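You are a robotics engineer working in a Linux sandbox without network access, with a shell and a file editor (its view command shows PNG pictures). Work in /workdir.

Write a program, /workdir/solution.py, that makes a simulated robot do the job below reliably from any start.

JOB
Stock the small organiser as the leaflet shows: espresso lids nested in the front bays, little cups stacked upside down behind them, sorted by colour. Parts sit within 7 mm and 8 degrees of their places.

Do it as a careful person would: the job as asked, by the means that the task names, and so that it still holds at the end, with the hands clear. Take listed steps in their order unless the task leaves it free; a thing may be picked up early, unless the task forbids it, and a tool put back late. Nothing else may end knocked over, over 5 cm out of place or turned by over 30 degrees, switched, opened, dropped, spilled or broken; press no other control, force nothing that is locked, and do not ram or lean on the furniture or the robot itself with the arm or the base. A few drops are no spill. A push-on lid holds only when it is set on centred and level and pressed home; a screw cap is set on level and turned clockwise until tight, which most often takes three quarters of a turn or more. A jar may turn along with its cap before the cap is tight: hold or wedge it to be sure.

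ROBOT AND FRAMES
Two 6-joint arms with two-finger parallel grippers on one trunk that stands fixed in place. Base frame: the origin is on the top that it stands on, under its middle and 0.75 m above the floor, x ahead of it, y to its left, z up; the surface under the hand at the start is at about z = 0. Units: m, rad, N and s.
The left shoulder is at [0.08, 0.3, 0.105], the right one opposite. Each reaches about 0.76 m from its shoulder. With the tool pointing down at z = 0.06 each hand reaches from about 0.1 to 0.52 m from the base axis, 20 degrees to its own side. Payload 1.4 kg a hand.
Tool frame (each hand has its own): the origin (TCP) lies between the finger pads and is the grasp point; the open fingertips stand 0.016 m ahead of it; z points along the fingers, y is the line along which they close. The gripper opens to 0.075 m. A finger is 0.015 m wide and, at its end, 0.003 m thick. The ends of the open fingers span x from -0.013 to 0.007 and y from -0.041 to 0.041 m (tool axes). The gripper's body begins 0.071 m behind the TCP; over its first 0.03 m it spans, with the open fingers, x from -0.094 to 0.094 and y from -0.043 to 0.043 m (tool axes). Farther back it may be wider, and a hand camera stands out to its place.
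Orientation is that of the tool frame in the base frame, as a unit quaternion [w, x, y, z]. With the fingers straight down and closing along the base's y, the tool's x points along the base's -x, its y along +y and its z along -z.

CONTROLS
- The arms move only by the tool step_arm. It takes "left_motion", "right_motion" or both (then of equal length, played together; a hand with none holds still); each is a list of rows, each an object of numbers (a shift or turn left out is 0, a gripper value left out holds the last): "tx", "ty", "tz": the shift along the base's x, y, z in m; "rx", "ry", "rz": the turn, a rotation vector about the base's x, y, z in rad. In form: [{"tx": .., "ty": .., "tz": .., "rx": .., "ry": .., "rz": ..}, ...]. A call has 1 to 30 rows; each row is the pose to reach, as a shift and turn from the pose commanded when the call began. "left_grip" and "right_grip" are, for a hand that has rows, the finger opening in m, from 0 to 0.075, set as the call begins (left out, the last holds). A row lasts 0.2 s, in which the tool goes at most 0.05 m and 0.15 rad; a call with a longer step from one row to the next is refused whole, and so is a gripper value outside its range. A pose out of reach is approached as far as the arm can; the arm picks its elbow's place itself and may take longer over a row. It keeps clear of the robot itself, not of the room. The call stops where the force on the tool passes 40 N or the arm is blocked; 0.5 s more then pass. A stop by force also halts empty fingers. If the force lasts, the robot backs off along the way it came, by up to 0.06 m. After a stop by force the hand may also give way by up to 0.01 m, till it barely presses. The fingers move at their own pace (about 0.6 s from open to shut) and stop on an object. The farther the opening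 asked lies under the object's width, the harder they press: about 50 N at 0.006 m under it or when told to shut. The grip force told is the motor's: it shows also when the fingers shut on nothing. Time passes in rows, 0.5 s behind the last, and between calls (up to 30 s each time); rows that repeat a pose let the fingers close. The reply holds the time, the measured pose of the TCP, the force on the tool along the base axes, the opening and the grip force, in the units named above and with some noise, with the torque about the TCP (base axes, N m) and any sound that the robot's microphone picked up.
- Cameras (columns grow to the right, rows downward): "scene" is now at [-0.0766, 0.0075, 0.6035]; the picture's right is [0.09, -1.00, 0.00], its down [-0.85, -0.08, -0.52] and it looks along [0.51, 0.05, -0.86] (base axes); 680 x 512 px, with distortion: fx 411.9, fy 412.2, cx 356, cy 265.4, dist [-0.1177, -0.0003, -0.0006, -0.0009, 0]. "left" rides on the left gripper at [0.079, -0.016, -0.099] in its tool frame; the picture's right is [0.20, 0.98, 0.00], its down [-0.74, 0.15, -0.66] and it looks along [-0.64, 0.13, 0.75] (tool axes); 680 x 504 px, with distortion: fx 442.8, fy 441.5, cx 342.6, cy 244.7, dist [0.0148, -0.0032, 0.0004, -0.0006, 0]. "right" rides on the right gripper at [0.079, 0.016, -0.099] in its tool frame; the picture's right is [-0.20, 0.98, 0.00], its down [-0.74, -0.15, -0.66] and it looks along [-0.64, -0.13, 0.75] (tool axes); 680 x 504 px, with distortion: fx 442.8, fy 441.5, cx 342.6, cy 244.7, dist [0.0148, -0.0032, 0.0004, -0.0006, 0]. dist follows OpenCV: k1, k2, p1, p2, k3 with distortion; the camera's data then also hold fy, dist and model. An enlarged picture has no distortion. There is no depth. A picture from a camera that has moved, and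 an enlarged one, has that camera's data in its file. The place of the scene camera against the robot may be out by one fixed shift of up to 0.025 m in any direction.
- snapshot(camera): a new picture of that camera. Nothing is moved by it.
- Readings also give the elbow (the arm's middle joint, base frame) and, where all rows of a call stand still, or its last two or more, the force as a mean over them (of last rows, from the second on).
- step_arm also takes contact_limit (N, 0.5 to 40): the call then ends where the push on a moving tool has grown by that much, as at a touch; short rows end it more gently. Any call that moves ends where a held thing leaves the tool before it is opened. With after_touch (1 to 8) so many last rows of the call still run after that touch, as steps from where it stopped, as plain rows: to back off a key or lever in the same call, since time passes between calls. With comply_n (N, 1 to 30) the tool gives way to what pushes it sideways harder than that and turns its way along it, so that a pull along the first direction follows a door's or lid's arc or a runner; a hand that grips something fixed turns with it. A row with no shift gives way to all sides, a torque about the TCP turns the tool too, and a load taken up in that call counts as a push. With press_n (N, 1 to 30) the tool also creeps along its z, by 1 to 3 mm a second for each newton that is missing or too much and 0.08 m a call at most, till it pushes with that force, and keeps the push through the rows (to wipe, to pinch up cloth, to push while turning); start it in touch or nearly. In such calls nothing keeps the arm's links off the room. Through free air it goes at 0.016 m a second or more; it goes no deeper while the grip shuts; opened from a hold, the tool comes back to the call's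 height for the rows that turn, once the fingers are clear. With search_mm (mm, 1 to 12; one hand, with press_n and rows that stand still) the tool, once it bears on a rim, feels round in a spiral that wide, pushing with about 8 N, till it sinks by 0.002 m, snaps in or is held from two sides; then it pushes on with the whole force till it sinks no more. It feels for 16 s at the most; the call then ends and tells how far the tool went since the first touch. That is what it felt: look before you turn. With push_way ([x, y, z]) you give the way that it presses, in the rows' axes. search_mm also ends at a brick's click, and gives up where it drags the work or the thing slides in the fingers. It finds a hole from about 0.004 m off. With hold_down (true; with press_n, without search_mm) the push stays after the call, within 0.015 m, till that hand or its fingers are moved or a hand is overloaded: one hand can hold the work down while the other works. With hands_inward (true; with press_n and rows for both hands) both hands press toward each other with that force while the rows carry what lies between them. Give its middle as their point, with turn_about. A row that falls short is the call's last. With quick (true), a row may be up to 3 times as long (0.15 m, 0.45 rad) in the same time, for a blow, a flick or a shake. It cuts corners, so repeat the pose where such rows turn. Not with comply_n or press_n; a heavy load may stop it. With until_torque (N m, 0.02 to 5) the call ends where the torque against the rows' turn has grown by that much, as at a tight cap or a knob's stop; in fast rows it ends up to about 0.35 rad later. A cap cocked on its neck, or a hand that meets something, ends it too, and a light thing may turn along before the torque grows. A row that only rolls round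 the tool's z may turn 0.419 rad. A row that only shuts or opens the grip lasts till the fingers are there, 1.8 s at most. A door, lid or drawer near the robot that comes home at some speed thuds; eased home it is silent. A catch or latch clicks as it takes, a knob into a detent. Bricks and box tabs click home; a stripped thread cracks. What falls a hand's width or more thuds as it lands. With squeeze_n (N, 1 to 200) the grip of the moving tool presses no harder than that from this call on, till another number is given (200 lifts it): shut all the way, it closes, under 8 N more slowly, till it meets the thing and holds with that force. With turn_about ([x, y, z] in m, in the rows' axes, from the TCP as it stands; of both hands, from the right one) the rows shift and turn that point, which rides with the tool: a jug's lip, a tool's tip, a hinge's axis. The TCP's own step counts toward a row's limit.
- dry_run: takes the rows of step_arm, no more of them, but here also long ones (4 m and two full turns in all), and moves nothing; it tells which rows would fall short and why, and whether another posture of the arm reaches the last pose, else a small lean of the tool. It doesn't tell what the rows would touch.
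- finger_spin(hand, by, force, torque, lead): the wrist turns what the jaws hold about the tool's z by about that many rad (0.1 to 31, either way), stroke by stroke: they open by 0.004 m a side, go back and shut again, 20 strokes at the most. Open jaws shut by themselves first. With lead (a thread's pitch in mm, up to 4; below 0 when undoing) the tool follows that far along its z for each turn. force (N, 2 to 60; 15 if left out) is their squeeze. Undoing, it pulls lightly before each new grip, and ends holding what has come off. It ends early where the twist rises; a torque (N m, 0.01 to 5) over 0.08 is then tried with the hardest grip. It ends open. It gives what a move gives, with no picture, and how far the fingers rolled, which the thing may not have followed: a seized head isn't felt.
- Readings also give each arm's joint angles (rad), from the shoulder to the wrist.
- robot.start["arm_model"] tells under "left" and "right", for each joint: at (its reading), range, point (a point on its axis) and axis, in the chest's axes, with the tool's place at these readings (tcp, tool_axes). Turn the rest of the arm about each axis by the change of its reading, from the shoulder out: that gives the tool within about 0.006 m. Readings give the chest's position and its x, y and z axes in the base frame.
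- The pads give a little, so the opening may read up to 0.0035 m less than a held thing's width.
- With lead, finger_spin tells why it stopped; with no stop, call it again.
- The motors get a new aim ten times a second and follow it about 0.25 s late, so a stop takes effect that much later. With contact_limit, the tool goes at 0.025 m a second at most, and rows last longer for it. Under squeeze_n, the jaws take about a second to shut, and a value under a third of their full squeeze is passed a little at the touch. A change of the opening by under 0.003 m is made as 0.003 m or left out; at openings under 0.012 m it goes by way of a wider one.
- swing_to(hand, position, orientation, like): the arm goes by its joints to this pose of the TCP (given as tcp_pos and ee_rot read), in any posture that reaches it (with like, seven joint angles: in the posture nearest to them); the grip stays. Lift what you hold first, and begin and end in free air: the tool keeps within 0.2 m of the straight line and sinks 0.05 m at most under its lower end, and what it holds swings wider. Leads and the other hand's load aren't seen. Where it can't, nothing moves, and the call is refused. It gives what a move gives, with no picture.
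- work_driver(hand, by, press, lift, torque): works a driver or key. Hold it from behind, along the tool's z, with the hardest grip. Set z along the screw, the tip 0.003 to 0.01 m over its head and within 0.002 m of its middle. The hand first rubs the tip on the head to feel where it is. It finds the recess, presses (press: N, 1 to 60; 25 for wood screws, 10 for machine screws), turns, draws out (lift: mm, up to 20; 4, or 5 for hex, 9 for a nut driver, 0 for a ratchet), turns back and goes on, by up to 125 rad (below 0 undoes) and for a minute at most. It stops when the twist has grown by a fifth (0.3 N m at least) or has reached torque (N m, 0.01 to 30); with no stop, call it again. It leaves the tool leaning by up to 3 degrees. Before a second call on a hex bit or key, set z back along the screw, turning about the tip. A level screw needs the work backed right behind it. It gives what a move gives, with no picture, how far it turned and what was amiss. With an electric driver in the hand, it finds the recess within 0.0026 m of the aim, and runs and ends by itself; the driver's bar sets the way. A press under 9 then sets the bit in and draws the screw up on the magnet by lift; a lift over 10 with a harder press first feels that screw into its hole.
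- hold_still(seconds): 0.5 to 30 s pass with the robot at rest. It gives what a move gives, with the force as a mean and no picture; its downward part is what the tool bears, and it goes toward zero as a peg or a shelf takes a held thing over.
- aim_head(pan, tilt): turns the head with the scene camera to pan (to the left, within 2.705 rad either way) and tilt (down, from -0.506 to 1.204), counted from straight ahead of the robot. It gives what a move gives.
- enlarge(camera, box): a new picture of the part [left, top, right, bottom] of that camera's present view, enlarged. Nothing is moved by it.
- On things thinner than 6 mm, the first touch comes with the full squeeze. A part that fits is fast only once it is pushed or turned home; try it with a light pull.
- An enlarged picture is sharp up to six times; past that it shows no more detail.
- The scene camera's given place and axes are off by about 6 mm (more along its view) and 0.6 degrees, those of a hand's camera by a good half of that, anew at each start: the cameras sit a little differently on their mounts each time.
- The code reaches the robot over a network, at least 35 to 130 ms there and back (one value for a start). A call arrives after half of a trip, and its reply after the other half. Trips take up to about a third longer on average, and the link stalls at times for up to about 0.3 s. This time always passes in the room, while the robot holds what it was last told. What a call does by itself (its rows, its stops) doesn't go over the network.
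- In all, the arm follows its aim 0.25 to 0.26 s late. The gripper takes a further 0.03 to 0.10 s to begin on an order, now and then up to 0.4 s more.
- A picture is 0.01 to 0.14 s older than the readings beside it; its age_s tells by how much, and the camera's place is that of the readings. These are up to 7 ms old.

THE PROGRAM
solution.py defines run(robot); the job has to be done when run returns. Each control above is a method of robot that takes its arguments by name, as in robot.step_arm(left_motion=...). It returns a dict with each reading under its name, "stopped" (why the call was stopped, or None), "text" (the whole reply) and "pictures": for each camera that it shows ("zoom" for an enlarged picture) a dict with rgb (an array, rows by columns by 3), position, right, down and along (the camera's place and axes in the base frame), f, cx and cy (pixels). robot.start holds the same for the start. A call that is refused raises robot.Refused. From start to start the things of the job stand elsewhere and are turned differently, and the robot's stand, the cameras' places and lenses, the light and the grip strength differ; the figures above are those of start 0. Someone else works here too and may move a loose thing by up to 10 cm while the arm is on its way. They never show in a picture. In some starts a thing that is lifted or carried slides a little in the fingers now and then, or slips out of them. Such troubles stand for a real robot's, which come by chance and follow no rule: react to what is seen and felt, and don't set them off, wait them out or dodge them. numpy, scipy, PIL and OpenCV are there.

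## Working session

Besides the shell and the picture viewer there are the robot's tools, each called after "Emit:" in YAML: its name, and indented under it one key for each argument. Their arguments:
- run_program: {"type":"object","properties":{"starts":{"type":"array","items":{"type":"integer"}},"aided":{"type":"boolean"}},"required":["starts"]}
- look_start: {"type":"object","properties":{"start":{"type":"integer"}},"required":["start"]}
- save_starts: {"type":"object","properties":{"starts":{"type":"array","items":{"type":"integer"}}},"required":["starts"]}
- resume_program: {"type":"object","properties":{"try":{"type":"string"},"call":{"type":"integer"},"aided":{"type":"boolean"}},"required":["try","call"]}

Start 0 reads:
time_s: 0.0
left_tcp_pos: [0.3984, 0.2953, 0.1221]
left_ee_rot: [0.004, 0.0, 1.0, -0.004]
left_force: [-0.4, -0.4, 1.0]
left_ft_torque: [-0.01, 0.04, 0.0]
left_finger_gap: 0.075
left_grip_force: 0.0
left_joint angles: [0.009, 0.424, 0.0, 1.319, 1.389, 1.564, 0.009]
left_elbow: [0.1882, 0.2989, 0.346]
right_tcp_pos: [0.3994, -0.2967, 0.1187]
right_ee_rot: [-0.014, -0.007, 1.0, 0.004]
right_force: [0.8, 0.4, 0.7]
right_ft_torque: [-0.01, -0.02, 0.0]
right_finger_gap: 0.075
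right_grip_force: 0.1
right_joint angles: [0.007, 0.464, 0.0, 1.281, 1.424, 1.564, -0.005]
right_elbow: [0.1978, -0.299, 0.341]
chest position: [0.0, -0.0001, 0.1051]
chest axes: [[1.0, 0.0, 0.0], [0.0, 1.0, 0.0], [0.0, 0.0, 1.0]]
head pan, tilt: [0.089, 1.028]
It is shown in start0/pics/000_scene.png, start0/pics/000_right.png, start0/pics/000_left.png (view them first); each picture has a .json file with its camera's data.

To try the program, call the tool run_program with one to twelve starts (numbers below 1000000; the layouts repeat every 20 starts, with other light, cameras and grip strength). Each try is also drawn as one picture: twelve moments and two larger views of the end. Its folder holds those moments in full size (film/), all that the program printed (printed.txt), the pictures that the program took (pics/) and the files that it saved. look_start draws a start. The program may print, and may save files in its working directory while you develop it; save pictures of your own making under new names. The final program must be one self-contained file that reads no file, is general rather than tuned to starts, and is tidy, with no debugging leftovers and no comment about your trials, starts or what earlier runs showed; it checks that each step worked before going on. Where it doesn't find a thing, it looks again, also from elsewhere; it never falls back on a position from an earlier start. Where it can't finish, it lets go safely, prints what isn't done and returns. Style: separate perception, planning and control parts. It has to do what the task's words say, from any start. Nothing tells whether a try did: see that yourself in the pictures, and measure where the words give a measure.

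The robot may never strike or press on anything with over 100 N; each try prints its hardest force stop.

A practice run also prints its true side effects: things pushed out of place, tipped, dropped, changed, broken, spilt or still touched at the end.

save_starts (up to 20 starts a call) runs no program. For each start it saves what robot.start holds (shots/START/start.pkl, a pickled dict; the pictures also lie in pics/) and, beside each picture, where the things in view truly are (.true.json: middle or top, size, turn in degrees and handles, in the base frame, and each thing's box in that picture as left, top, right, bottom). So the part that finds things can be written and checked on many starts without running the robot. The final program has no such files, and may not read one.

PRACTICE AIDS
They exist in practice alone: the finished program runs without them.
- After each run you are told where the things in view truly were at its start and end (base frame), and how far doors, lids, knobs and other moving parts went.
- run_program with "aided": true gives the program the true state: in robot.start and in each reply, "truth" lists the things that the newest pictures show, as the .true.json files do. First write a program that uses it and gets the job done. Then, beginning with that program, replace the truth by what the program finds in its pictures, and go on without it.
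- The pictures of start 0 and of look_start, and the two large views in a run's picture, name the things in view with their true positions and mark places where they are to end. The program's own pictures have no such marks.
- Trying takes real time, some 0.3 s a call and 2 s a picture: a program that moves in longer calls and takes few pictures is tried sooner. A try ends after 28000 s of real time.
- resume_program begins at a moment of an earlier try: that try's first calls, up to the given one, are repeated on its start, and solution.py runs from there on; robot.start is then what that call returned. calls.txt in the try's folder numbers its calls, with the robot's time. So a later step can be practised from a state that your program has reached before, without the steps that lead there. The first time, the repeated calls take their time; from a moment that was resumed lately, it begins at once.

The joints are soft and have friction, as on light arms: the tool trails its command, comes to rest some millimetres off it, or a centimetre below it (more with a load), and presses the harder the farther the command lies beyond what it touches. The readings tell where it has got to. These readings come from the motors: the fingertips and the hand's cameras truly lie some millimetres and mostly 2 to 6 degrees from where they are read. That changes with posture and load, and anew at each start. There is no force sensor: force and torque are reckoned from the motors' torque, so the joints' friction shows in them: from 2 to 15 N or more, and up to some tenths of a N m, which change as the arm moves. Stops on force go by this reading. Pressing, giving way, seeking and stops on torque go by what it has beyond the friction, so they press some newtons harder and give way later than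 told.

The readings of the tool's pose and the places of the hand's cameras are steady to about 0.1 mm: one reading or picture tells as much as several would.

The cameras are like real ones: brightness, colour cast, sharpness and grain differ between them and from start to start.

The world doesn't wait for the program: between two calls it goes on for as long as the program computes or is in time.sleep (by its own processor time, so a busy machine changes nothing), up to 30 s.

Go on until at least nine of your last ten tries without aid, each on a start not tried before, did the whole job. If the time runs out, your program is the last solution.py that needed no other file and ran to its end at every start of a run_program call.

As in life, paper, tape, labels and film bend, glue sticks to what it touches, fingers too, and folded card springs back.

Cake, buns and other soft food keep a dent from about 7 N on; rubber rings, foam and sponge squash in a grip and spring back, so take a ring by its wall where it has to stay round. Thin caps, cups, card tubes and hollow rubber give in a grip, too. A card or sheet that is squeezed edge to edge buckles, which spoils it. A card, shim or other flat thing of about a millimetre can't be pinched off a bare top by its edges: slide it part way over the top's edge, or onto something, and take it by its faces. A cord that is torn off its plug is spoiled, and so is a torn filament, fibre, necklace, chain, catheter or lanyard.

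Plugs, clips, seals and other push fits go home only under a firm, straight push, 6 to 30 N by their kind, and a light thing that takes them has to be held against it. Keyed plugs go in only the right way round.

```bash
cd /workdir; ls -laR . | head -50; for f in start0/pics/*.json; do echo $f; cat $f; echo; done; nproc; free -g; python3 -c "import cv2, numpy, scipy; print(cv2.__version__, numpy.__version__, scipy.__version__)"
```

```text
.:
total 16
drwxr-xr-x  4 agent agent 4096 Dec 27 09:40 .
drwxr-xr-x 22 root  root  4096 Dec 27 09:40 ..
drwxr-xr-x  2 agent agent 4096 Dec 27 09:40 pics
drwxr-xr-x  3 agent agent 4096 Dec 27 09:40 start0

./pics:
total 8
drwxr-xr-x 2 agent agent 4096 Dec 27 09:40 .
drwxr-xr-x 4 agent agent 4096 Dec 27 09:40 ..

./start0:
total 12
drwxr-xr-x 3 agent agent 4096 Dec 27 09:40 .
drwxr-xr-x 4 agent agent 4096 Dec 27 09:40 ..
drwxr-xr-x 2 agent agent 4096 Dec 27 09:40 pics

./start0/pics:
total 1268
drwxr-xr-x 2 agent agent   4096 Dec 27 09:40 .
drwxr-xr-x 3 agent agent   4096 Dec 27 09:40 ..
-rw-r--r-- 1 agent agent    278 Jan  1  1970 000_left.json
-rw-r--r-- 1 agent agent 426993 Jan  1  1970 000_left.png
-rw-r--r-- 1 agent agent    277 Jan  1  1970 000_right.json
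-rw-r--r-- 1 agent agent 373342 Jan  1  1970 000_right.png
-rw-r--r-- 1 agent agent    279 Jan  1  1970 000_scene.json
-rw-r--r-- 1 agent agent 469573 Jan  1  1970 000_scene.png
start0/pics/000_left.json
{"position": [0.3192, 0.2799, 0.2209], "right": [-0.2024, 0.9793, -0.0098], "down": [0.7316, 0.1579, 0.6631], "along": [0.6509, 0.1271, -0.7485], "f": 442.8, "cx": 342.6, "cy": 244.7, "fy": 441.5, "dist": [0.0148, -0.0032, 0.0004, -0.0006, 0], "model": "radial", "age_s": 0.025}
start0/pics/000_right.json
{"position": [0.3228, -0.2827, 0.2209], "right": [0.1909, 0.9817, 0.0017], "down": [0.7575, -0.1484, 0.6358], "along": [0.6243, -0.12, -0.7718], "f": 442.8, "cx": 342.6, "cy": 244.7, "fy": 441.5, "dist": [0.0148, -0.0032, 0.0004, -0.0006, 0], "model": "radial", "age_s": 0.024}
start0/pics/000_scene.json
{"position": [-0.0766, 0.0075, 0.6035], "right": [0.0892, -0.996, 0.0], "down": [-0.8529, -0.0764, -0.5164], "along": [0.5144, 0.0461, -0.8563], "f": 411.9, "cx": 356.0, "cy": 265.4, "fy": 412.2, "dist": [-0.1177, -0.0003, -0.0006, -0.0009, 0], "model": "radial", "age_s": 0.024}
2
               total        used        free      shared  buff/cache   available
Mem:               3           0           3           0           0           3
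Swap:              0           0           0
4.12.0 2.3.5 1.16.1
```

View /workdir/start0/pics/000_scene.png

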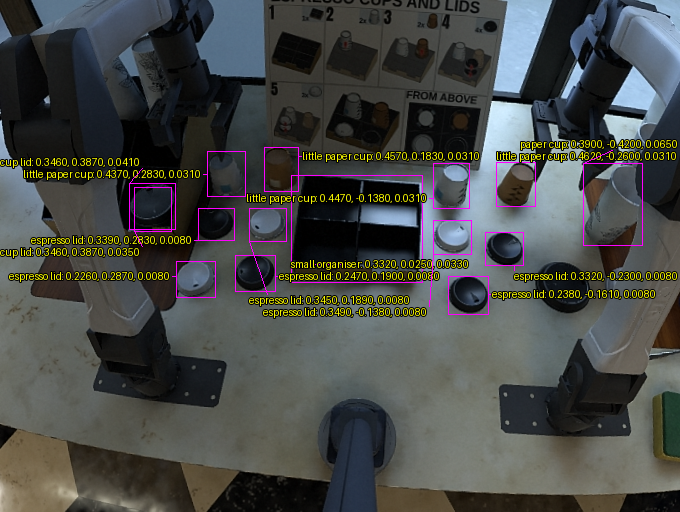

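View /workdir/start0/pics/000_right.png

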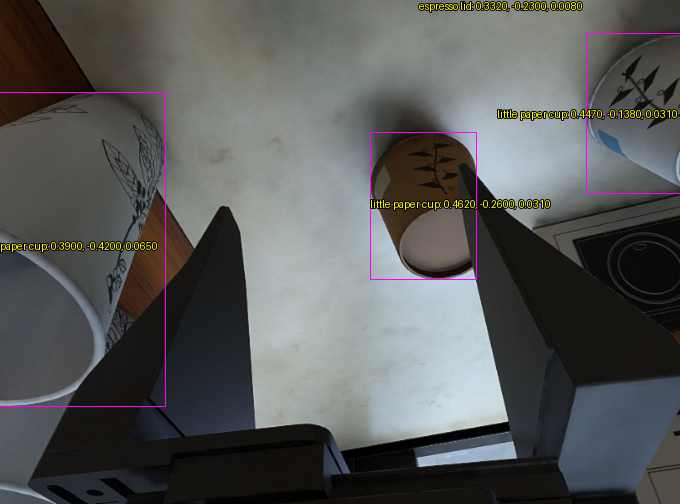

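View /workdir/start0/pics/000_left.png

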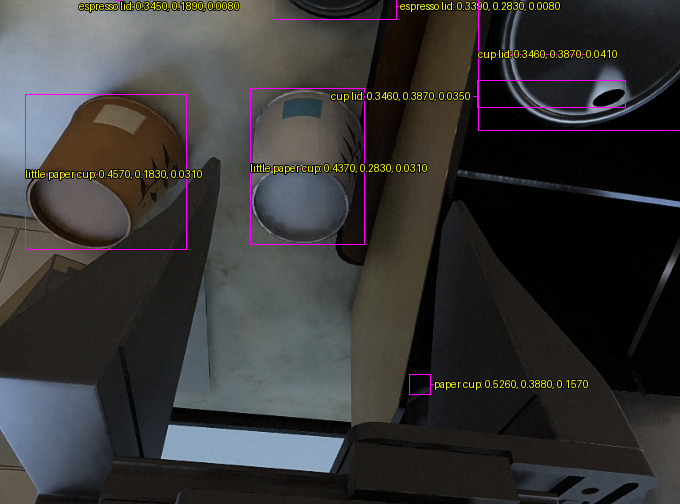

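Emit:
save_starts:
  starts: [0,1,2,3,4,5,6,7,8,9,10,11,12,13,14,15,16,17,18,19]

```text
shots/0: start.pkl, pics/000_scene.true.json, pics/000_right.true.json, pics/000_left.true.json
shots/1: start.pkl, pics/000_scene.true.json, pics/000_right.true.json, pics/000_left.true.json
shots/2: start.pkl, pics/000_scene.true.json, pics/000_right.true.json, pics/000_left.true.json
shots/3: start.pkl, pics/000_scene.true.json, pics/000_right.true.json, pics/000_left.true.json
shots/4: start.pkl, pics/000_scene.true.json, pics/000_right.true.json, pics/000_left.true.json
shots/5: start.pkl, pics/000_scene.true.json, pics/000_right.true.json, pics/000_left.true.json
shots/6: start.pkl, pics/000_scene.true.json, pics/000_right.true.json, pics/000_left.true.json
shots/7: start.pkl, pics/000_scene.true.json, pics/000_right.true.json, pics/000_left.true.json
shots/8: start.pkl, pics/000_scene.true.json, pics/000_right.true.json, pics/000_left.true.json
shots/9: start.pkl, pics/000_scene.true.json, pics/000_right.true.json, pics/000_left.true.json
shots/10: start.pkl, pics/000_scene.true.json, pics/000_right.true.json, pics/000_left.true.json
shots/11: start.pkl, pics/000_scene.true.json, pics/000_right.true.json, pics/000_left.true.json
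shots/12: start.pkl, pics/000_scene.true.json, pics/000_right.true.json, pics/000_left.true.json
shots/13: start.pkl, pics/000_scene.true.json, pics/000_right.true.json, pics/000_left.true.json
shots/14: start.pkl, pics/000_scene.true.json, pics/000_right.true.json, pics/000_left.true.json
shots/15: start.pkl, pics/000_scene.true.json, pics/000_right.true.json, pics/000_left.true.json
shots/16: start.pkl, pics/000_scene.true.json, pics/000_right.true.json, pics/000_left.true.json
shots/17: start.pkl, pics/000_scene.true.json, pics/000_right.true.json, pics/000_left.true.json
shots/18: start.pkl, pics/000_scene.true.json, pics/000_right.true.json, pics/000_left.true.json
shots/19: start.pkl, pics/000_scene.true.json, pics/000_right.true.json, pics/000_left.true.json
```

```bash
cd /workdir; ls -R shots/0; cat shots/0/pics/000_scene.true.json; echo; python3 -c "
import pickle
s=pickle.load(open('shots/0/start.pkl','rb'))
for k,v in s.items():
    if k=='pictures':
        for c,p in v.items():
            print(c,{a:(b if a!='rgb' else b.shape) for a,b in p.items()})
    else: print(k,':',v)
"
```

```text
shots/0:
pics
start.pkl

shots/0/pics:
000_left.json
000_left.png
000_left.true.json
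000_right.json
000_right.png
000_right.true.json
000_scene.json
000_scene.png
000_scene.true.json
{"time_s": 0.0, "things": [{"name": "small organiser", "centre": [0.332, 0.025, 0.033], "size": [0.201, 0.157, 0.066], "yaw": -90.0, "tilt": 0, "foot_top_z": [0.0, 0.066], "box": [291, 175, 422, 282]}, {"name": "little paper cup", "centre": [0.447, -0.138, 0.031], "size": [0.062, 0.062, 0.062], "yaw": -115.0, "tilt": 0, "foot_top_z": [0.0, 0.062], "box": [433, 163, 469, 208]}, {"name": "little paper cup", "centre": [0.437, 0.283, 0.031], "size": [0.062, 0.062, 0.062], "yaw": -45.0, "tilt": 0, "foot_top_z": [0.0, 0.062], "box": [207, 151, 245, 196]}, {"name": "little paper cup", "centre": [0.457, 0.183, 0.031], "size": [0.062, 0.062, 0.062], "yaw": -66.0, "tilt": 0, "foot_top_z": [0.0, 0.062], "box": [264, 147, 298, 191]}, {"name": "little paper cup", "centre": [0.462, -0.26, 0.031], "size": [0.062, 0.062, 0.062], "yaw": 4.0, "tilt": 0, "foot_top_z": [0.0, 0.062], "box": [496, 162, 535, 206]}, {"name": "espresso lid", "centre": [0.238, -0.161, 0.008], "size": [0.065, 0.065, 0.015], "yaw": -60.0, "tilt": 0, "foot_top_z": [0.0, 0.015], "box": [448, 276, 488, 314]}, {"name": "espresso lid", "centre": [0.332, -0.23, 0.008], "size": [0.065, 0.065, 0.015], "yaw": 33.0, "tilt": 0, "foot_top_z": [0.0, 0.015], "box": [485, 232, 523, 265]}, {"name": "espresso lid", "centre": [0.339, 0.283, 0.008], "size": [0.065, 0.065, 0.015], "yaw": 116.0, "tilt": 0, "foot_top_z": [0.0, 0.015], "box": [198, 208, 234, 240]}, {"name": "espresso lid", "centre": [0.247, 0.19, 0.008], "size": [0.065, 0.065, 0.015], "yaw": -161.0, "tilt": 0, "foot_top_z": [0.0, 0.015], "box": [235, 255, 275, 291]}, {"name": "espresso lid", "centre": [0.345, 0.189, 0.008], "size": [0.065, 0.065, 0.015], "yaw": -130.0, "tilt":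 0, "foot_top_z": [0.0, 0.015], "box": [249, 208, 286, 241]}, {"name": "espresso lid", "centre": [0.226, 0.287, 0.008], "size": [0.065, 0.065, 0.015], "yaw": -62.0, "tilt": 0, "foot_top_z": [0.0, 0.015], "box": [176, 261, 215, 297]}, {"name": "espresso lid", "centre": [0.349, -0.138, 0.008], "size": [0.065, 0.065, 0.015], "yaw": 36.0, "tilt": 0, "foot_top_z": [0.0, 0.015], "box": [433, 220, 471, 254]}, {"name": "cup lid", "centre": [0.346, 0.387, 0.041], "size": [0.095, 0.095, 0.017], "yaw": 120.0, "tilt": 0, "foot_top_z": [0.033, 0.05], "box": [129, 183, 175, 229]}, {"name": "cup lid", "centre": [0.346, 0.387, 0.035], "size": [0.095, 0.095, 0.017], "yaw": 30.0, "tilt": 0, "foot_top_z": [0.027, 0.044], "box": [134, 187, 171, 231]}, {"name": "paper cup", "centre": [0.39, -0.42, 0.065], "size": [0.09, 0.09, 0.13], "yaw": -70.0, "tilt": 0, "foot_top_z": [0.0, 0.13], "box": [583, 163, 642, 245]}, {"name": "paper cup", "centre": [0.526, 0.388, 0.157], "size": [0.09, 0.09, 0.13], "yaw": 157.0, "tilt": 180, "foot_top_z": [0.092, 0.222]}]}
stopped : None
text : time_s: 0.0
left_tcp_pos: [0.3984, 0.2953, 0.1221]
left_ee_rot: [0.004, 0.0, 1.0, -0.004]
left_force: [-0.4, -0.4, 1.0]
left_ft_torque: [-0.01, 0.04, 0.0]
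left_finger_gap: 0.075
left_grip_force: 0.0
left_joint angles: [0.009, 0.424, 0.0, 1.319, 1.389, 1.564, 0.009]
left_elbow: [0.1882, 0.2989, 0.346]
right_tcp_pos: [0.3994, -0.2967, 0.1187]
right_ee_rot: [-0.014, -0.007, 1.0, 0.004]
right_force: [0.8, 0.4, 0.7]
right_ft_torque: [-0.01, -0.02, 0.0]
right_finger_gap: 0.075
right_grip_force: 0.1
right_joint angles: [0.007, 0.464, 0.0, 1.281, 1.424, 1.564, -0.005]
right_elbow: [0.1978, -0.299, 0.341]
chest position: [0.0, -0.0001, 0.1051]
chest axes: [[1.0, 0.0, 0.0], [0.0, 1.0, 0.0], [0.0, 0.0, 1.0]]
head pan, tilt: [0.089, 1.028]
time_s : 0.0
left_tcp_pos : [0.3984, 0.2953, 0.1221]
left_ee_rot : [0.004, 0.0, 1.0, -0.004]
left_force : [-0.4, -0.4, 1.0]
left_ft_torque : [-0.01, 0.04, 0.0]
left_finger_gap : 0.075
left_grip_force : 0.0
left_joint angles : [0.009, 0.424, 0.0, 1.319, 1.389, 1.564, 0.009]
left_elbow : [0.1882, 0.2989, 0.346]
right_tcp_pos : [0.3994, -0.2967, 0.1187]
right_ee_rot : [-0.014, -0.007, 1.0, 0.004]
right_force : [0.8, 0.4, 0.7]
right_ft_torque : [-0.01, -0.02, 0.0]
right_finger_gap : 0.075
right_grip_force : 0.1
right_joint angles : [0.007, 0.464, 0.0, 1.281, 1.424, 1.564, -0.005]
right_elbow : [0.1978, -0.299, 0.341]
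chest position : [0.0, -0.0001, 0.1051]
chest axes : [[1.0, 0.0, 0.0], [0.0, 1.0, 0.0], [0.0, 0.0, 1.0]]
head pan, tilt : [0.089, 1.028]
scene {'position': array([-0.0766,  0.0075,  0.6035]), 'right': array([ 0.0892, -0.996 ,  0.    ]), 'down': array([-0.8529, -0.0764, -0.5164]), 'along': array([ 0.5144,  0.0461, -0.8563]), 'f': 411.9, 'cx': 356.0, 'cy': 265.4, 'fy': 412.2, 'dist': array([-0.1177, -0.0003, -0.0006, -0.0009,  0.    ]), 'model': 'radial', 'age_s': 0.024, 'rgb': (512, 680, 3)}
right {'position': array([ 0.3228, -0.2827,  0.2209]), 'right': array([0.1909, 0.9817, 0.0017]), 'down': array([ 0.7575, -0.1484,  0.6358]), 'along': array([ 0.6243, -0.12  , -0.7718]), 'f': 442.8, 'cx': 342.6, 'cy': 244.7, 'fy': 441.5, 'dist': array([ 0.0148, -0.0032,  0.0004, -0.0006,  0.    ]), 'model': 'radial', 'age_s': 0.024, 'rgb': (504, 680, 3)}
left {'position': array([0.3192, 0.2799, 0.2209]), 'right': array([-0.2024,  0.9793, -0.0098]), 'down': array([0.7316, 0.1579, 0.6631]), 'along': array([ 0.6509,  0.1271, -0.7485]), 'f': 442.8, 'cx': 342.6, 'cy': 244.7, 'fy': 441.5, 'dist': array([ 0.0148, -0.0032,  0.0004, -0.0006,  0.    ]), 'model': 'radial', 'age_s': 0.025, 'rgb': (504, 680, 3)}
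arm_model : {'left': {'at': [0.00908, 0.42342, 0.0, 1.31999, 1.38858, 1.56364, 0.0096], 'range': [[-2.58309, 3.01942], [-1.53589, 2.05949], [0.0, 0.0], [0.03491, 3.05433], [-1.53589, 1.53589], [0.03491, 3.10669], [-2.05949, 2.05949]], 'point': [[0.06, 0.3, -0.0409], [0.08, 0.2998, 0.0], [0.08, 0.2998, 0.0], [0.1885, 0.2988, 0.2407], [0.4401, 0.2965, 0.2578], [0.4803, 0.2962, 0.1841], [0.4412, 0.2963, 0.1485]], 'axis': [[0.0, 0.0, -1.0], [0.0091, 1.0, 0.0], [0.0, 0.0, 0.0], [0.0091, 1.0, 0.0], [0.0091, 1.0, 0.0], [0.9999, -0.0091, 0.0097], [-0.0096, 0.0073, 0.9999]], 'slides': [False, False, False, False, False, False, False], 'tcp': [0.3984, 0.2953, 0.0171], 'tool_axes': [[-1.0, -0.0004, -0.0096], [-0.0003, 1.0, -0.0073], [0.0096, -0.0073, -0.9999]]}, 'right': {'at': [0.0075, 0.46391, 0.0, 1.2809, 1.42401, 1.56329, -0.00576], 'range': [[-2.58309, 3.01942], [-1.53589, 2.05949], [0.0, 0.0], [0.03491, 3.05433], [-1.53589, 1.53589], [0.03491, 3.10669], [-2.05949, 2.05949]], 'point': [[0.06, -0.3, -0.0409], [0.08, -0.2998, 0.0], [0.08, -0.2998, 0.0], [0.1981, -0.2989, 0.2361], [0.4498, -0.2971, 0.2528], [0.4873, -0.2968, 0.1778], [0.4468, -0.2969, 0.1436]], 'axis': [[0.0, 0.0, 1.0], [-0.0074, 1.0, 0.0], [0.0, 0.0, 0.0], [-0.0074, 1.0, 0.0], [-0.0074, 1.0, 0.0], [-0.9996, -0.0074, 0.0271], [-0.0272, 0.0074, -0.9996]], 'slides': [False, False, False, False, False, False, False], 'tcp': [0.3993, -0.2965, 0.0138], 'tool_axes': [[-0.9996, -0.0131, 0.0271], [-0.0129, 0.9999, 0.0077], [-0.0272, 0.0074, -0.9996]]}}
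```

```bash
cd /workdir; mkdir -p v; python3 -c "
from PIL import Image
for g in range(5):
    im=Image.new('RGB',(1360,1024))
    for i in range(4):
        im.paste(Image.open(f'shots/{g*4+i}/pics/000_scene.png'),((i%2)*680,(i//2)*512))
    im.save(f'v/m{g}.png')
"
```

```text
(no output)
```

View /workdir/v/m0.png

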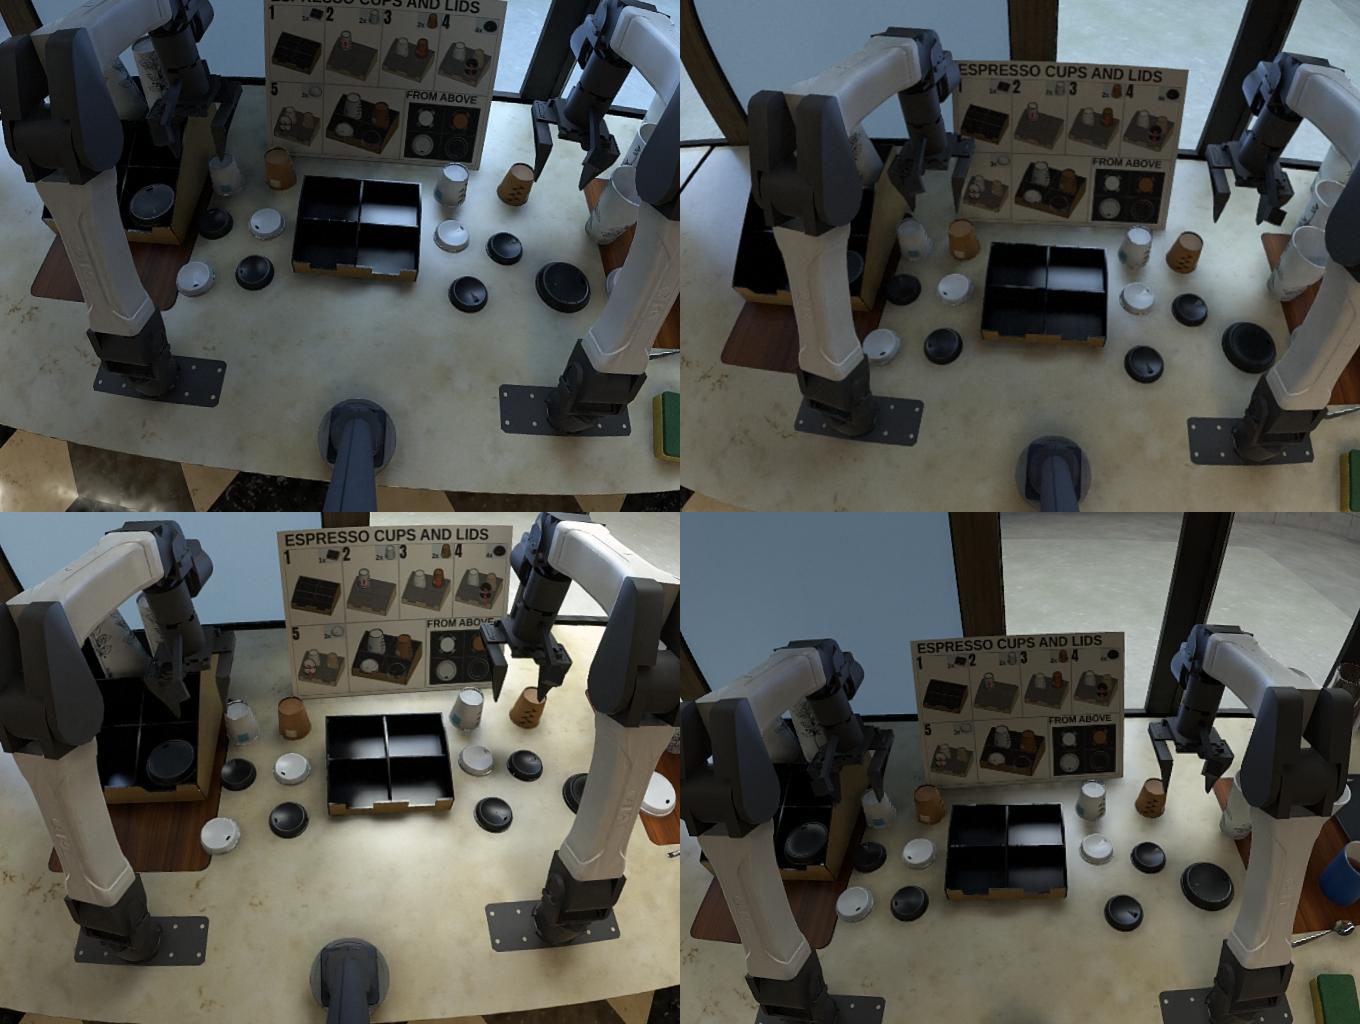

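```bash
cd /workdir; python3 -c "
import json,pickle
import numpy as np
for s in range(20):
    t=json.load(open(f'shots/{s}/pics/000_scene.true.json'))['things']
    st=pickle.load(open(f'shots/{s}/start.pkl','rb'))
    print(s, st['head pan, tilt'], st['left_tcp_pos'], st['right_tcp_pos'], np.round(st['pictures']['scene']['position'],3), st['pictures']['scene']['f'], st['pictures']['left']['f'])
    o=[]
    for x in t:
        n=x['name']
        if n=='small organiser': o.append('ORG %s %s'%(x['centre'][:2],x['yaw']))
        elif n=='little paper cup': o.append('C(%d,%d)'%(x['centre'][0]*1000,x['centre'][1]*1000))
        elif n=='espresso lid': o.append('L(%d,%d,%d)'%(x['centre'][0]*1000,x['centre'][1]*1000,x['centre'][2]*1000))
    print('   ',' '.join(o))
"
python3 -c "
from PIL import Image
im=Image.new('RGB',(1700,1280))
for i in range(16):
    im.paste(Image.open(f'shots/{4+i}/pics/000_scene.png').resize((425,320)),((i%4)*425,(i//4)*320))
im.save(f'v/m1.png')
"
```

```text
0 [0.089, 1.028] [0.3984, 0.2953, 0.1221] [0.3994, -0.2967, 0.1187] [-0.077  0.008  0.604] 411.9 442.8
    ORG [0.332, 0.025] -90.0 C(447,-138) C(437,283) C(457,183) C(462,-260) L(238,-161,8) L(332,-230,8) L(339,283,8) L(247,190,8) L(345,189,8) L(226,287,8) L(349,-138,8)
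1 [0.077, 0.953] [0.3898, 0.2198, 0.1226] [0.3983, -0.2965, 0.1268] [-0.07   0.007  0.61 ] 398.2 442.8
    ORG [0.282, 0.025] -90.0 C(397,-138) C(387,283) C(392,187) C(391,-230) L(177,-140,8) L(282,-230,8) L(289,283,8) L(187,189,8) L(295,189,8) L(176,293,8) L(299,-138,8)
2 [-0.052, 0.988] [0.3887, 0.2201, 0.1241] [0.3995, -0.296, 0.1189] [-0.073 -0.004  0.607] 417.9 442.8
    ORG [0.332, -0.075] -90.0 C(450,-237) C(437,183) C(442,87) C(451,-358) L(240,-245,8) L(334,-325,8) L(339,183,8) L(247,90,8) L(345,89,8) L(222,199,8) L(349,-238,8)
3 [-0.016, 0.81] [0.3992, 0.2885, 0.1079] [0.4005, -0.2959, 0.1157] [-0.059 -0.002  0.624] 401.7 442.8
    ORG [0.332, 0.025] -90.0 C(447,-138) C(437,283) C(445,182) C(450,-261) L(223,-168,8) L(327,-231,8) L(339,283,8) L(247,190,8) L(345,189,8) L(244,285,8) L(349,-138,8)
4 [-0.202, 0.862] [0.3877, 0.2205, 0.1295] [0.3992, -0.2969, 0.1187] [-0.064 -0.02   0.618] 416.4 442.8
    ORG [0.358, -0.075] -91.0 C(447,-238) C(437,183) C(442,87) C(432,-364) L(237,-270,8) L(332,-330,8) L(339,183,8) L(247,90,8) L(345,89,8) L(233,186,8) L(349,-238,8)
5 [0.194, 0.855] [0.3983, 0.2956, 0.1217] [0.3993, -0.2969, 0.1188] [-0.064  0.019  0.619] 445.5 442.8
    ORG [0.332, 0.025] -90.0 C(447,-138) C(437,283) C(442,187) C(483,-247) L(249,-143,8) L(381,-241,8) L(339,283,8) L(247,190,8) L(345,189,8) L(235,296,8) L(349,-138,8)
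6 [-0.283, 1.033] [0.307, 0.2971, 0.1262] [0.399, -0.2963, 0.119] [-0.08  -0.023  0.603] 412.6 442.8
    ORG [0.282, -0.075] -90.0 C(397,-238) C(387,183) C(392,87) C(436,-346) L(174,-273,8) L(335,-345,8) L(289,183,8) L(197,90,8) L(295,89,8) L(193,191,8) L(299,-238,8)
7 [-0.094, 0.862] [0.3984, 0.2944, 0.1194] [0.3999, -0.2966, 0.1167] [-0.063 -0.009  0.619] 400.3 442.8
    ORG [0.332, 0.025] -90.0 C(447,-138) C(437,283) C(442,187) C(466,-232) L(237,-137,8) L(359,-270,8) L(339,283,8) L(247,190,8) L(345,189,8) L(235,296,8) L(349,-138,8)
8 [0.15, 0.864] [0.3881, 0.2208, 0.1281] [0.3987, -0.2963, 0.1189] [-0.064  0.014  0.618] 403.7 442.8
    ORG [0.282, 0.025] -90.0 C(403,-143) C(387,283) C(392,187) C(393,-245) L(199,-139,8) L(282,-230,8) L(289,283,8) L(183,191,8) L(295,189,8) L(173,297,8) L(299,-138,8)
9 [-0.037, 0.963] [0.3867, 0.221, 0.1492] [0.3955, -0.2964, 0.1261] [-0.07  -0.003  0.609] 434.6 442.8
    ORG [0.332, -0.075] -90.0 C(450,-239) C(437,183) C(455,85) C(483,-346) L(227,-276,8) L(349,-323,8) L(339,183,8) L(232,85,8) L(345,89,8) L(232,185,8) L(349,-238,8)
10 [0.017, 0.97] [0.3862, 0.2212, 0.1357] [0.3986, -0.2964, 0.1191] [-0.071  0.002  0.608] 430.5 442.8
    ORG [0.332, -0.025] -90.0 C(447,-188) C(437,233) C(442,137) C(495,-297) L(243,-219,8) L(395,-305,8) L(339,233,8) L(247,140,8) L(345,139,8) L(244,235,8) L(349,-188,8)
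11 [0.0, 0.984] [0.3985, 0.296, 0.1231] [0.3977, -0.297, 0.1262] [-0.072  0.     0.607] 412.0 442.8
    ORG [0.332, 0.025] -90.0 C(447,-138) C(437,283) C(439,181) C(450,-237) L(239,-187,8) L(332,-230,8) L(339,283,8) L(247,190,8) L(345,189,8) L(230,286,8) L(349,-138,8)
12 [0.105, 0.944] [0.3999, 0.2944, 0.1218] [0.3991, -0.2962, 0.1189] [-0.069  0.01   0.611] 399.4 442.8
    ORG [0.324, 0.025] -89.0 C(448,-143) C(437,283) C(442,187) C(531,-254) L(227,-168,8) L(340,-230,8) L(339,283,8) L(247,190,8) L(345,189,8) L(223,297,8) L(340,-138,8)
13 [-0.07, 0.819] [0.398, 0.2956, 0.1211] [0.4002, -0.2968, 0.1169] [-0.059 -0.007  0.623] 419.7 442.8
    ORG [0.332, 0.025] -90.0 C(447,-138) C(548,281) C(442,187) C(432,-269) L(225,-161,8) L(332,-230,8) L(339,283,8) L(247,190,8) L(345,189,8) L(225,291,8) L(349,-138,8)
14 [0.178, 1.103] [0.3987, 0.2955, 0.1212] [0.3987, -0.2968, 0.1188] [-0.084  0.014  0.597] 399.0 442.8
    ORG [0.332, 0.025] -90.0 C(447,-138) C(437,283) C(466,186) C(439,-261) L(233,-151,8) L(332,-230,8) L(339,283,8) L(250,191,8) L(345,189,8) L(222,288,8) L(349,-138,8)
15 [-0.03, 0.991] [0.3976, 0.2958, 0.1209] [0.3992, -0.2964, 0.1192] [-0.073 -0.003  0.606] 419.2 442.8
    ORG [0.332, 0.025] -90.0 C(447,-138) C(437,283) C(454,180) C(491,-258) L(232,-184,8) L(368,-260,8) L(339,283,8) L(247,190,8) L(345,189,8) L(244,285,8) L(349,-138,8)
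16 [0.065, 0.988] [0.3981, 0.2952, 0.121] [0.3988, -0.2967, 0.1172] [-0.073  0.006  0.607] 419.4 442.8
    ORG [0.332, 0.025] -90.0 C(447,-138) C(437,283) C(450,184) C(444,-244) L(241,-152,8) L(332,-230,8) L(339,283,8) L(235,187,8) L(345,189,8) L(222,300,8) L(349,-138,8)
17 [0.169, 0.955] [0.399, 0.2956, 0.1249] [0.3956, -0.2965, 0.125] [-0.071  0.015  0.61 ] 435.3 442.8
    ORG [0.323, 0.026] -90.0 C(450,-132) C(437,283) C(460,169) C(480,-255) L(237,-157,8) L(332,-230,8) L(339,283,8) L(247,190,8) L(350,189,8) L(244,285,8) L(349,-138,8)
18 [0.173, 1.014] [0.3986, 0.2956, 0.1218] [0.3984, -0.2964, 0.1184] [-0.076  0.015  0.605] 416.0 442.8
    ORG [0.332, 0.025] -90.0 C(447,-138) C(437,283) C(448,187) C(483,-264) L(224,-145,8) L(356,-259,8) L(339,283,8) L(247,186,8) L(345,189,8) L(225,298,8) L(346,-160,8)
19 [0.012, 0.833] [0.399, 0.2951, 0.1209] [0.399, -0.2961, 0.1191] [-0.06   0.001  0.621] 401.5 442.8
    ORG [0.332, 0.025] -90.0 C(447,-138) C(437,283) C(442,187) C(476,-254) L(223,-156,8) L(320,-228,8) L(339,283,8) L(246,189,8) L(345,189,8) L(244,285,8) L(349,-138,8)
```

View /workdir/v/m1.png

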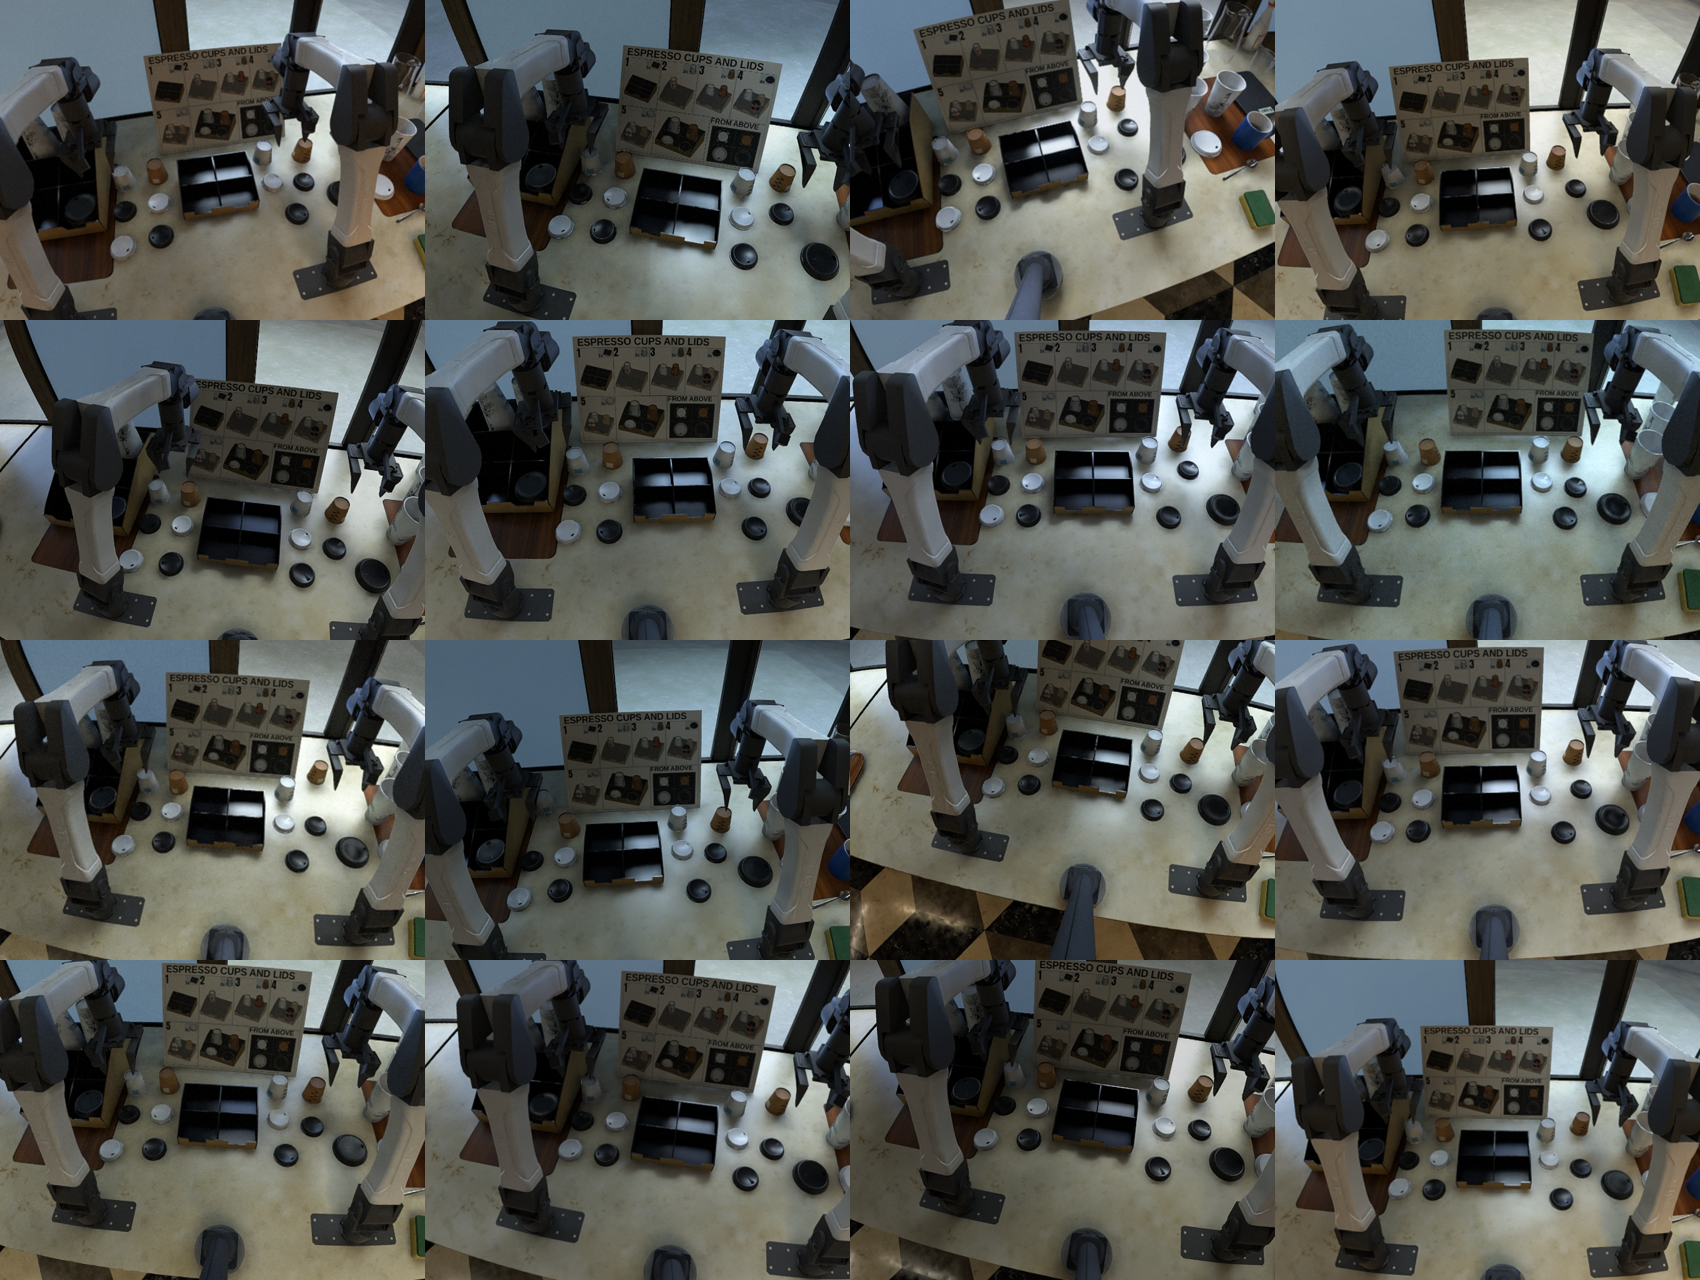

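```bash
cd /workdir; cat > solution.py <<'EOF'
import numpy as np
from PIL import Image
def run(robot):
    def sv(r,name):
        for c,p in r['pictures'].items():
            Image.fromarray(p['rgb']).save(f'{name}_{c}.png')
            print(name,c,{a:(b if a!='rgb' else b.shape) for a,b in p.items()})
    r=robot.aim_head(pan=0.0,tilt=0.85); print(r['text']); sv(r,'head')
    r=robot.snapshot(camera='scene'); print(r['text']); sv(r,'snap')
    for n,b in dict(leaf=[215,90,455,270],l1=[215,100,335,190],l2=[335,100,455,190],l3=[215,180,335,270],l4=[335,180,455,270],org=[235,250,405,380],left=[120,230,280,400],right=[380,230,540,400]).items():
        r=robot.enlarge(camera='scene',box=b); sv(r,n)
    print(r['text'])
EOF
```

```text
(no output)
```

Emit:
run_program:
  starts: [11]
  aided: true

```text
start 11: the program ran to its end; ended at 5 s after 10 calls; force stops 0; side effects: none; picture: runs/002_start11/film.png
truly, at the start (base frame, m): small organiser middle [0.332, 0.025, 0.033], turned -90.0 degrees; little paper cup middle [0.447, -0.138, 0.031], turned -115.0 degrees; little paper cup middle [0.437, 0.283, 0.031], turned -45.0 degrees; little paper cup middle [0.439, 0.181, 0.031], turned -83.0 degrees; little paper cup middle [0.45, -0.237, 0.031], turned 16.0 degrees; espresso lid middle [0.239, -0.187, 0.008], turned -49.0 degrees; espresso lid middle [0.332, -0.23, 0.008], turned 33.0 degrees; espresso lid middle [0.339, 0.283, 0.008], turned 116.0 degrees; espresso lid middle [0.247, 0.19, 0.008], turned -161.0 degrees; espresso lid middle [0.345, 0.189, 0.008], turned -130.0 degrees; espresso lid middle [0.23, 0.286, 0.008], turned -63.0 degrees; espresso lid middle [0.349, -0.138, 0.008], turned 36.0 degrees; cup lid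 middle [0.346, 0.387, 0.041], turned 120.0 degrees; cup lid middle [0.346, 0.387, 0.035], turned 30.0 degrees; paper cup middle [0.39, -0.42, 0.065], turned -70.0 degrees; paper cup middle [0.526, 0.387, 0.157], turned 157.0 degrees
truly, at the end (base frame, m): small organiser middle [0.332, 0.025, 0.033], turned -90.0 degrees; little paper cup middle [0.447, -0.138, 0.031], turned -115.0 degrees; little paper cup middle [0.437, 0.283, 0.031], turned -45.0 degrees; little paper cup middle [0.439, 0.181, 0.031], turned -83.0 degrees; little paper cup middle [0.45, -0.237, 0.031], turned 16.0 degrees; espresso lid middle [0.239, -0.187, 0.008], turned -49.0 degrees; espresso lid middle [0.332, -0.23, 0.008], turned 33.0 degrees; espresso lid middle [0.339, 0.283, 0.008], turned 116.0 degrees; espresso lid middle [0.247, 0.19, 0.008], turned -161.0 degrees; espresso lid middle [0.345, 0.189, 0.008], turned -130.0 degrees; espresso lid middle [0.23, 0.286, 0.008], turned -63.0 degrees; espresso lid middle [0.349, -0.138, 0.008], turned 36.0 degrees; cup lid middle [0.346, 0.387, 0.041], turned 120.0 degrees; cup lid middle [0.346, 0.387, 0.035], turned 30.0 degrees; paper cup middle [0.39, -0.42, 0.065], turned -70.0 degrees; paper cup middle [0.526, 0.387, 0.157], turned 157.0 degrees
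, -0.0006, -0.0009,  0.    ]), 'model': 'radial', 'age_s': 0.018, 'rgb': (512, 680, 3)}
leaf zoom {'position': array([-6.140e-02,  1.000e-04,  6.197e-01]), 'right': array([ 8.e-04, -1.e+00,  0.e+00]), 'down': array([-7.515e-01, -6.000e-04, -6.598e-01]), 'along': array([ 6.598e-01,  5.000e-04, -7.515e-01]), 'f': 1127.9, 'cx': 400.2, 'cy': 499.0, 'age_s': 0.035, 'rgb': (513, 680, 3)}
l1 zoom {'position': array([-6.140e-02,  1.000e-04,  6.197e-01]), 'right': array([ 8.e-04, -1.e+00,  0.e+00]), 'down': array([-7.515e-01, -6.000e-04, -6.598e-01]), 'along': array([ 6.598e-01,  5.000e-04, -7.515e-01]), 'f': 2217.4, 'cx': 789.0, 'cy': 920.3, 'age_s': 0.048, 'rgb': (513, 680, 3)}
l2 zoom {'position': array([-6.140e-02,  1.000e-04,  6.197e-01]), 'right': array([ 8.e-04, -1.e+00,  0.e+00]), 'down': array([-7.515e-01, -6.000e-04, -6.598e-01]), 'along': array([ 6.598e-01,  5.000e-04, -7.515e-01]), 'f': 2245.4, 'cx': 120.4, 'cy': 925.4, 'age_s': 0.045, 'rgb': (513, 680, 3)}
l3 zoom {'position': array([-6.140e-02,  1.000e-04,  6.197e-01]), 'right': array([ 8.e-04, -1.e+00,  0.e+00]), 'down': array([-7.515e-01, -6.000e-04, -6.598e-01]), 'along': array([ 6.598e-01,  5.000e-04, -7.515e-01]), 'f': 2284.6, 'cx': 796.3, 'cy': 484.6, 'age_s': 0.038, 'rgb': (513, 680, 3)}
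l4 zoom {'position': array([-6.140e-02,  1.000e-04,  6.197e-01]), 'right': array([ 8.e-04, -1.e+00,  0.e+00]), 'down': array([-7.515e-01, -6.000e-04, -6.598e-01]), 'along': array([ 6.598e-01,  5.000e-04, -7.515e-01]), 'f': 2309.0, 'cx': 118.2, 'cy': 485.5, 'age_s': 0.028, 'rgb': (513, 680, 3)}
org zoom {'position': array([-6.140e-02,  1.000e-04,  6.197e-01]), 'right': array([ 8.e-04, -1.e+00,  0.e+00]), 'down': array([-7.515e-01, -6.000e-04, -6.598e-01]), 'along': array([ 6.598e-01,  5.000e-04, -7.515e-01]), 'f': 1597.3, 'cx': 483.0, 'cy': 59.9, 'age_s': 0.021, 'rgb': (513, 680, 3)}
left zoom {'position': array([-6.140e-02,  1.000e-04,  6.197e-01]), 'right': array([ 8.e-04, -1.e+00,  0.e+00]), 'down': array([-7.515e-01, -6.000e-04, -6.598e-01]), 'along': array([ 6.598e-01,  5.000e-04, -7.515e-01]), 'f': 1177.5, 'cx': 806.3, 'cy': 105.1, 'age_s': 0.041, 'rgb': (513, 680, 3)}
right zoom {'position': array([-6.140e-02,  1.000e-04,  6.197e-01]), 'right': array([ 8.e-04, -1.e+00,  0.e+00]), 'down': array([-7.515e-01, -6.000e-04, -6.598e-01]), 'along': array([ 6.598e-01,  5.000e-04, -7.515e-01]), 'f': 1197.7, 'cx': 26.0, 'cy': 105.3, 'age_s': 0.028, 'rgb': (513, 680, 3)}
2.91 times; it has an f, cx and cy of its own
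```

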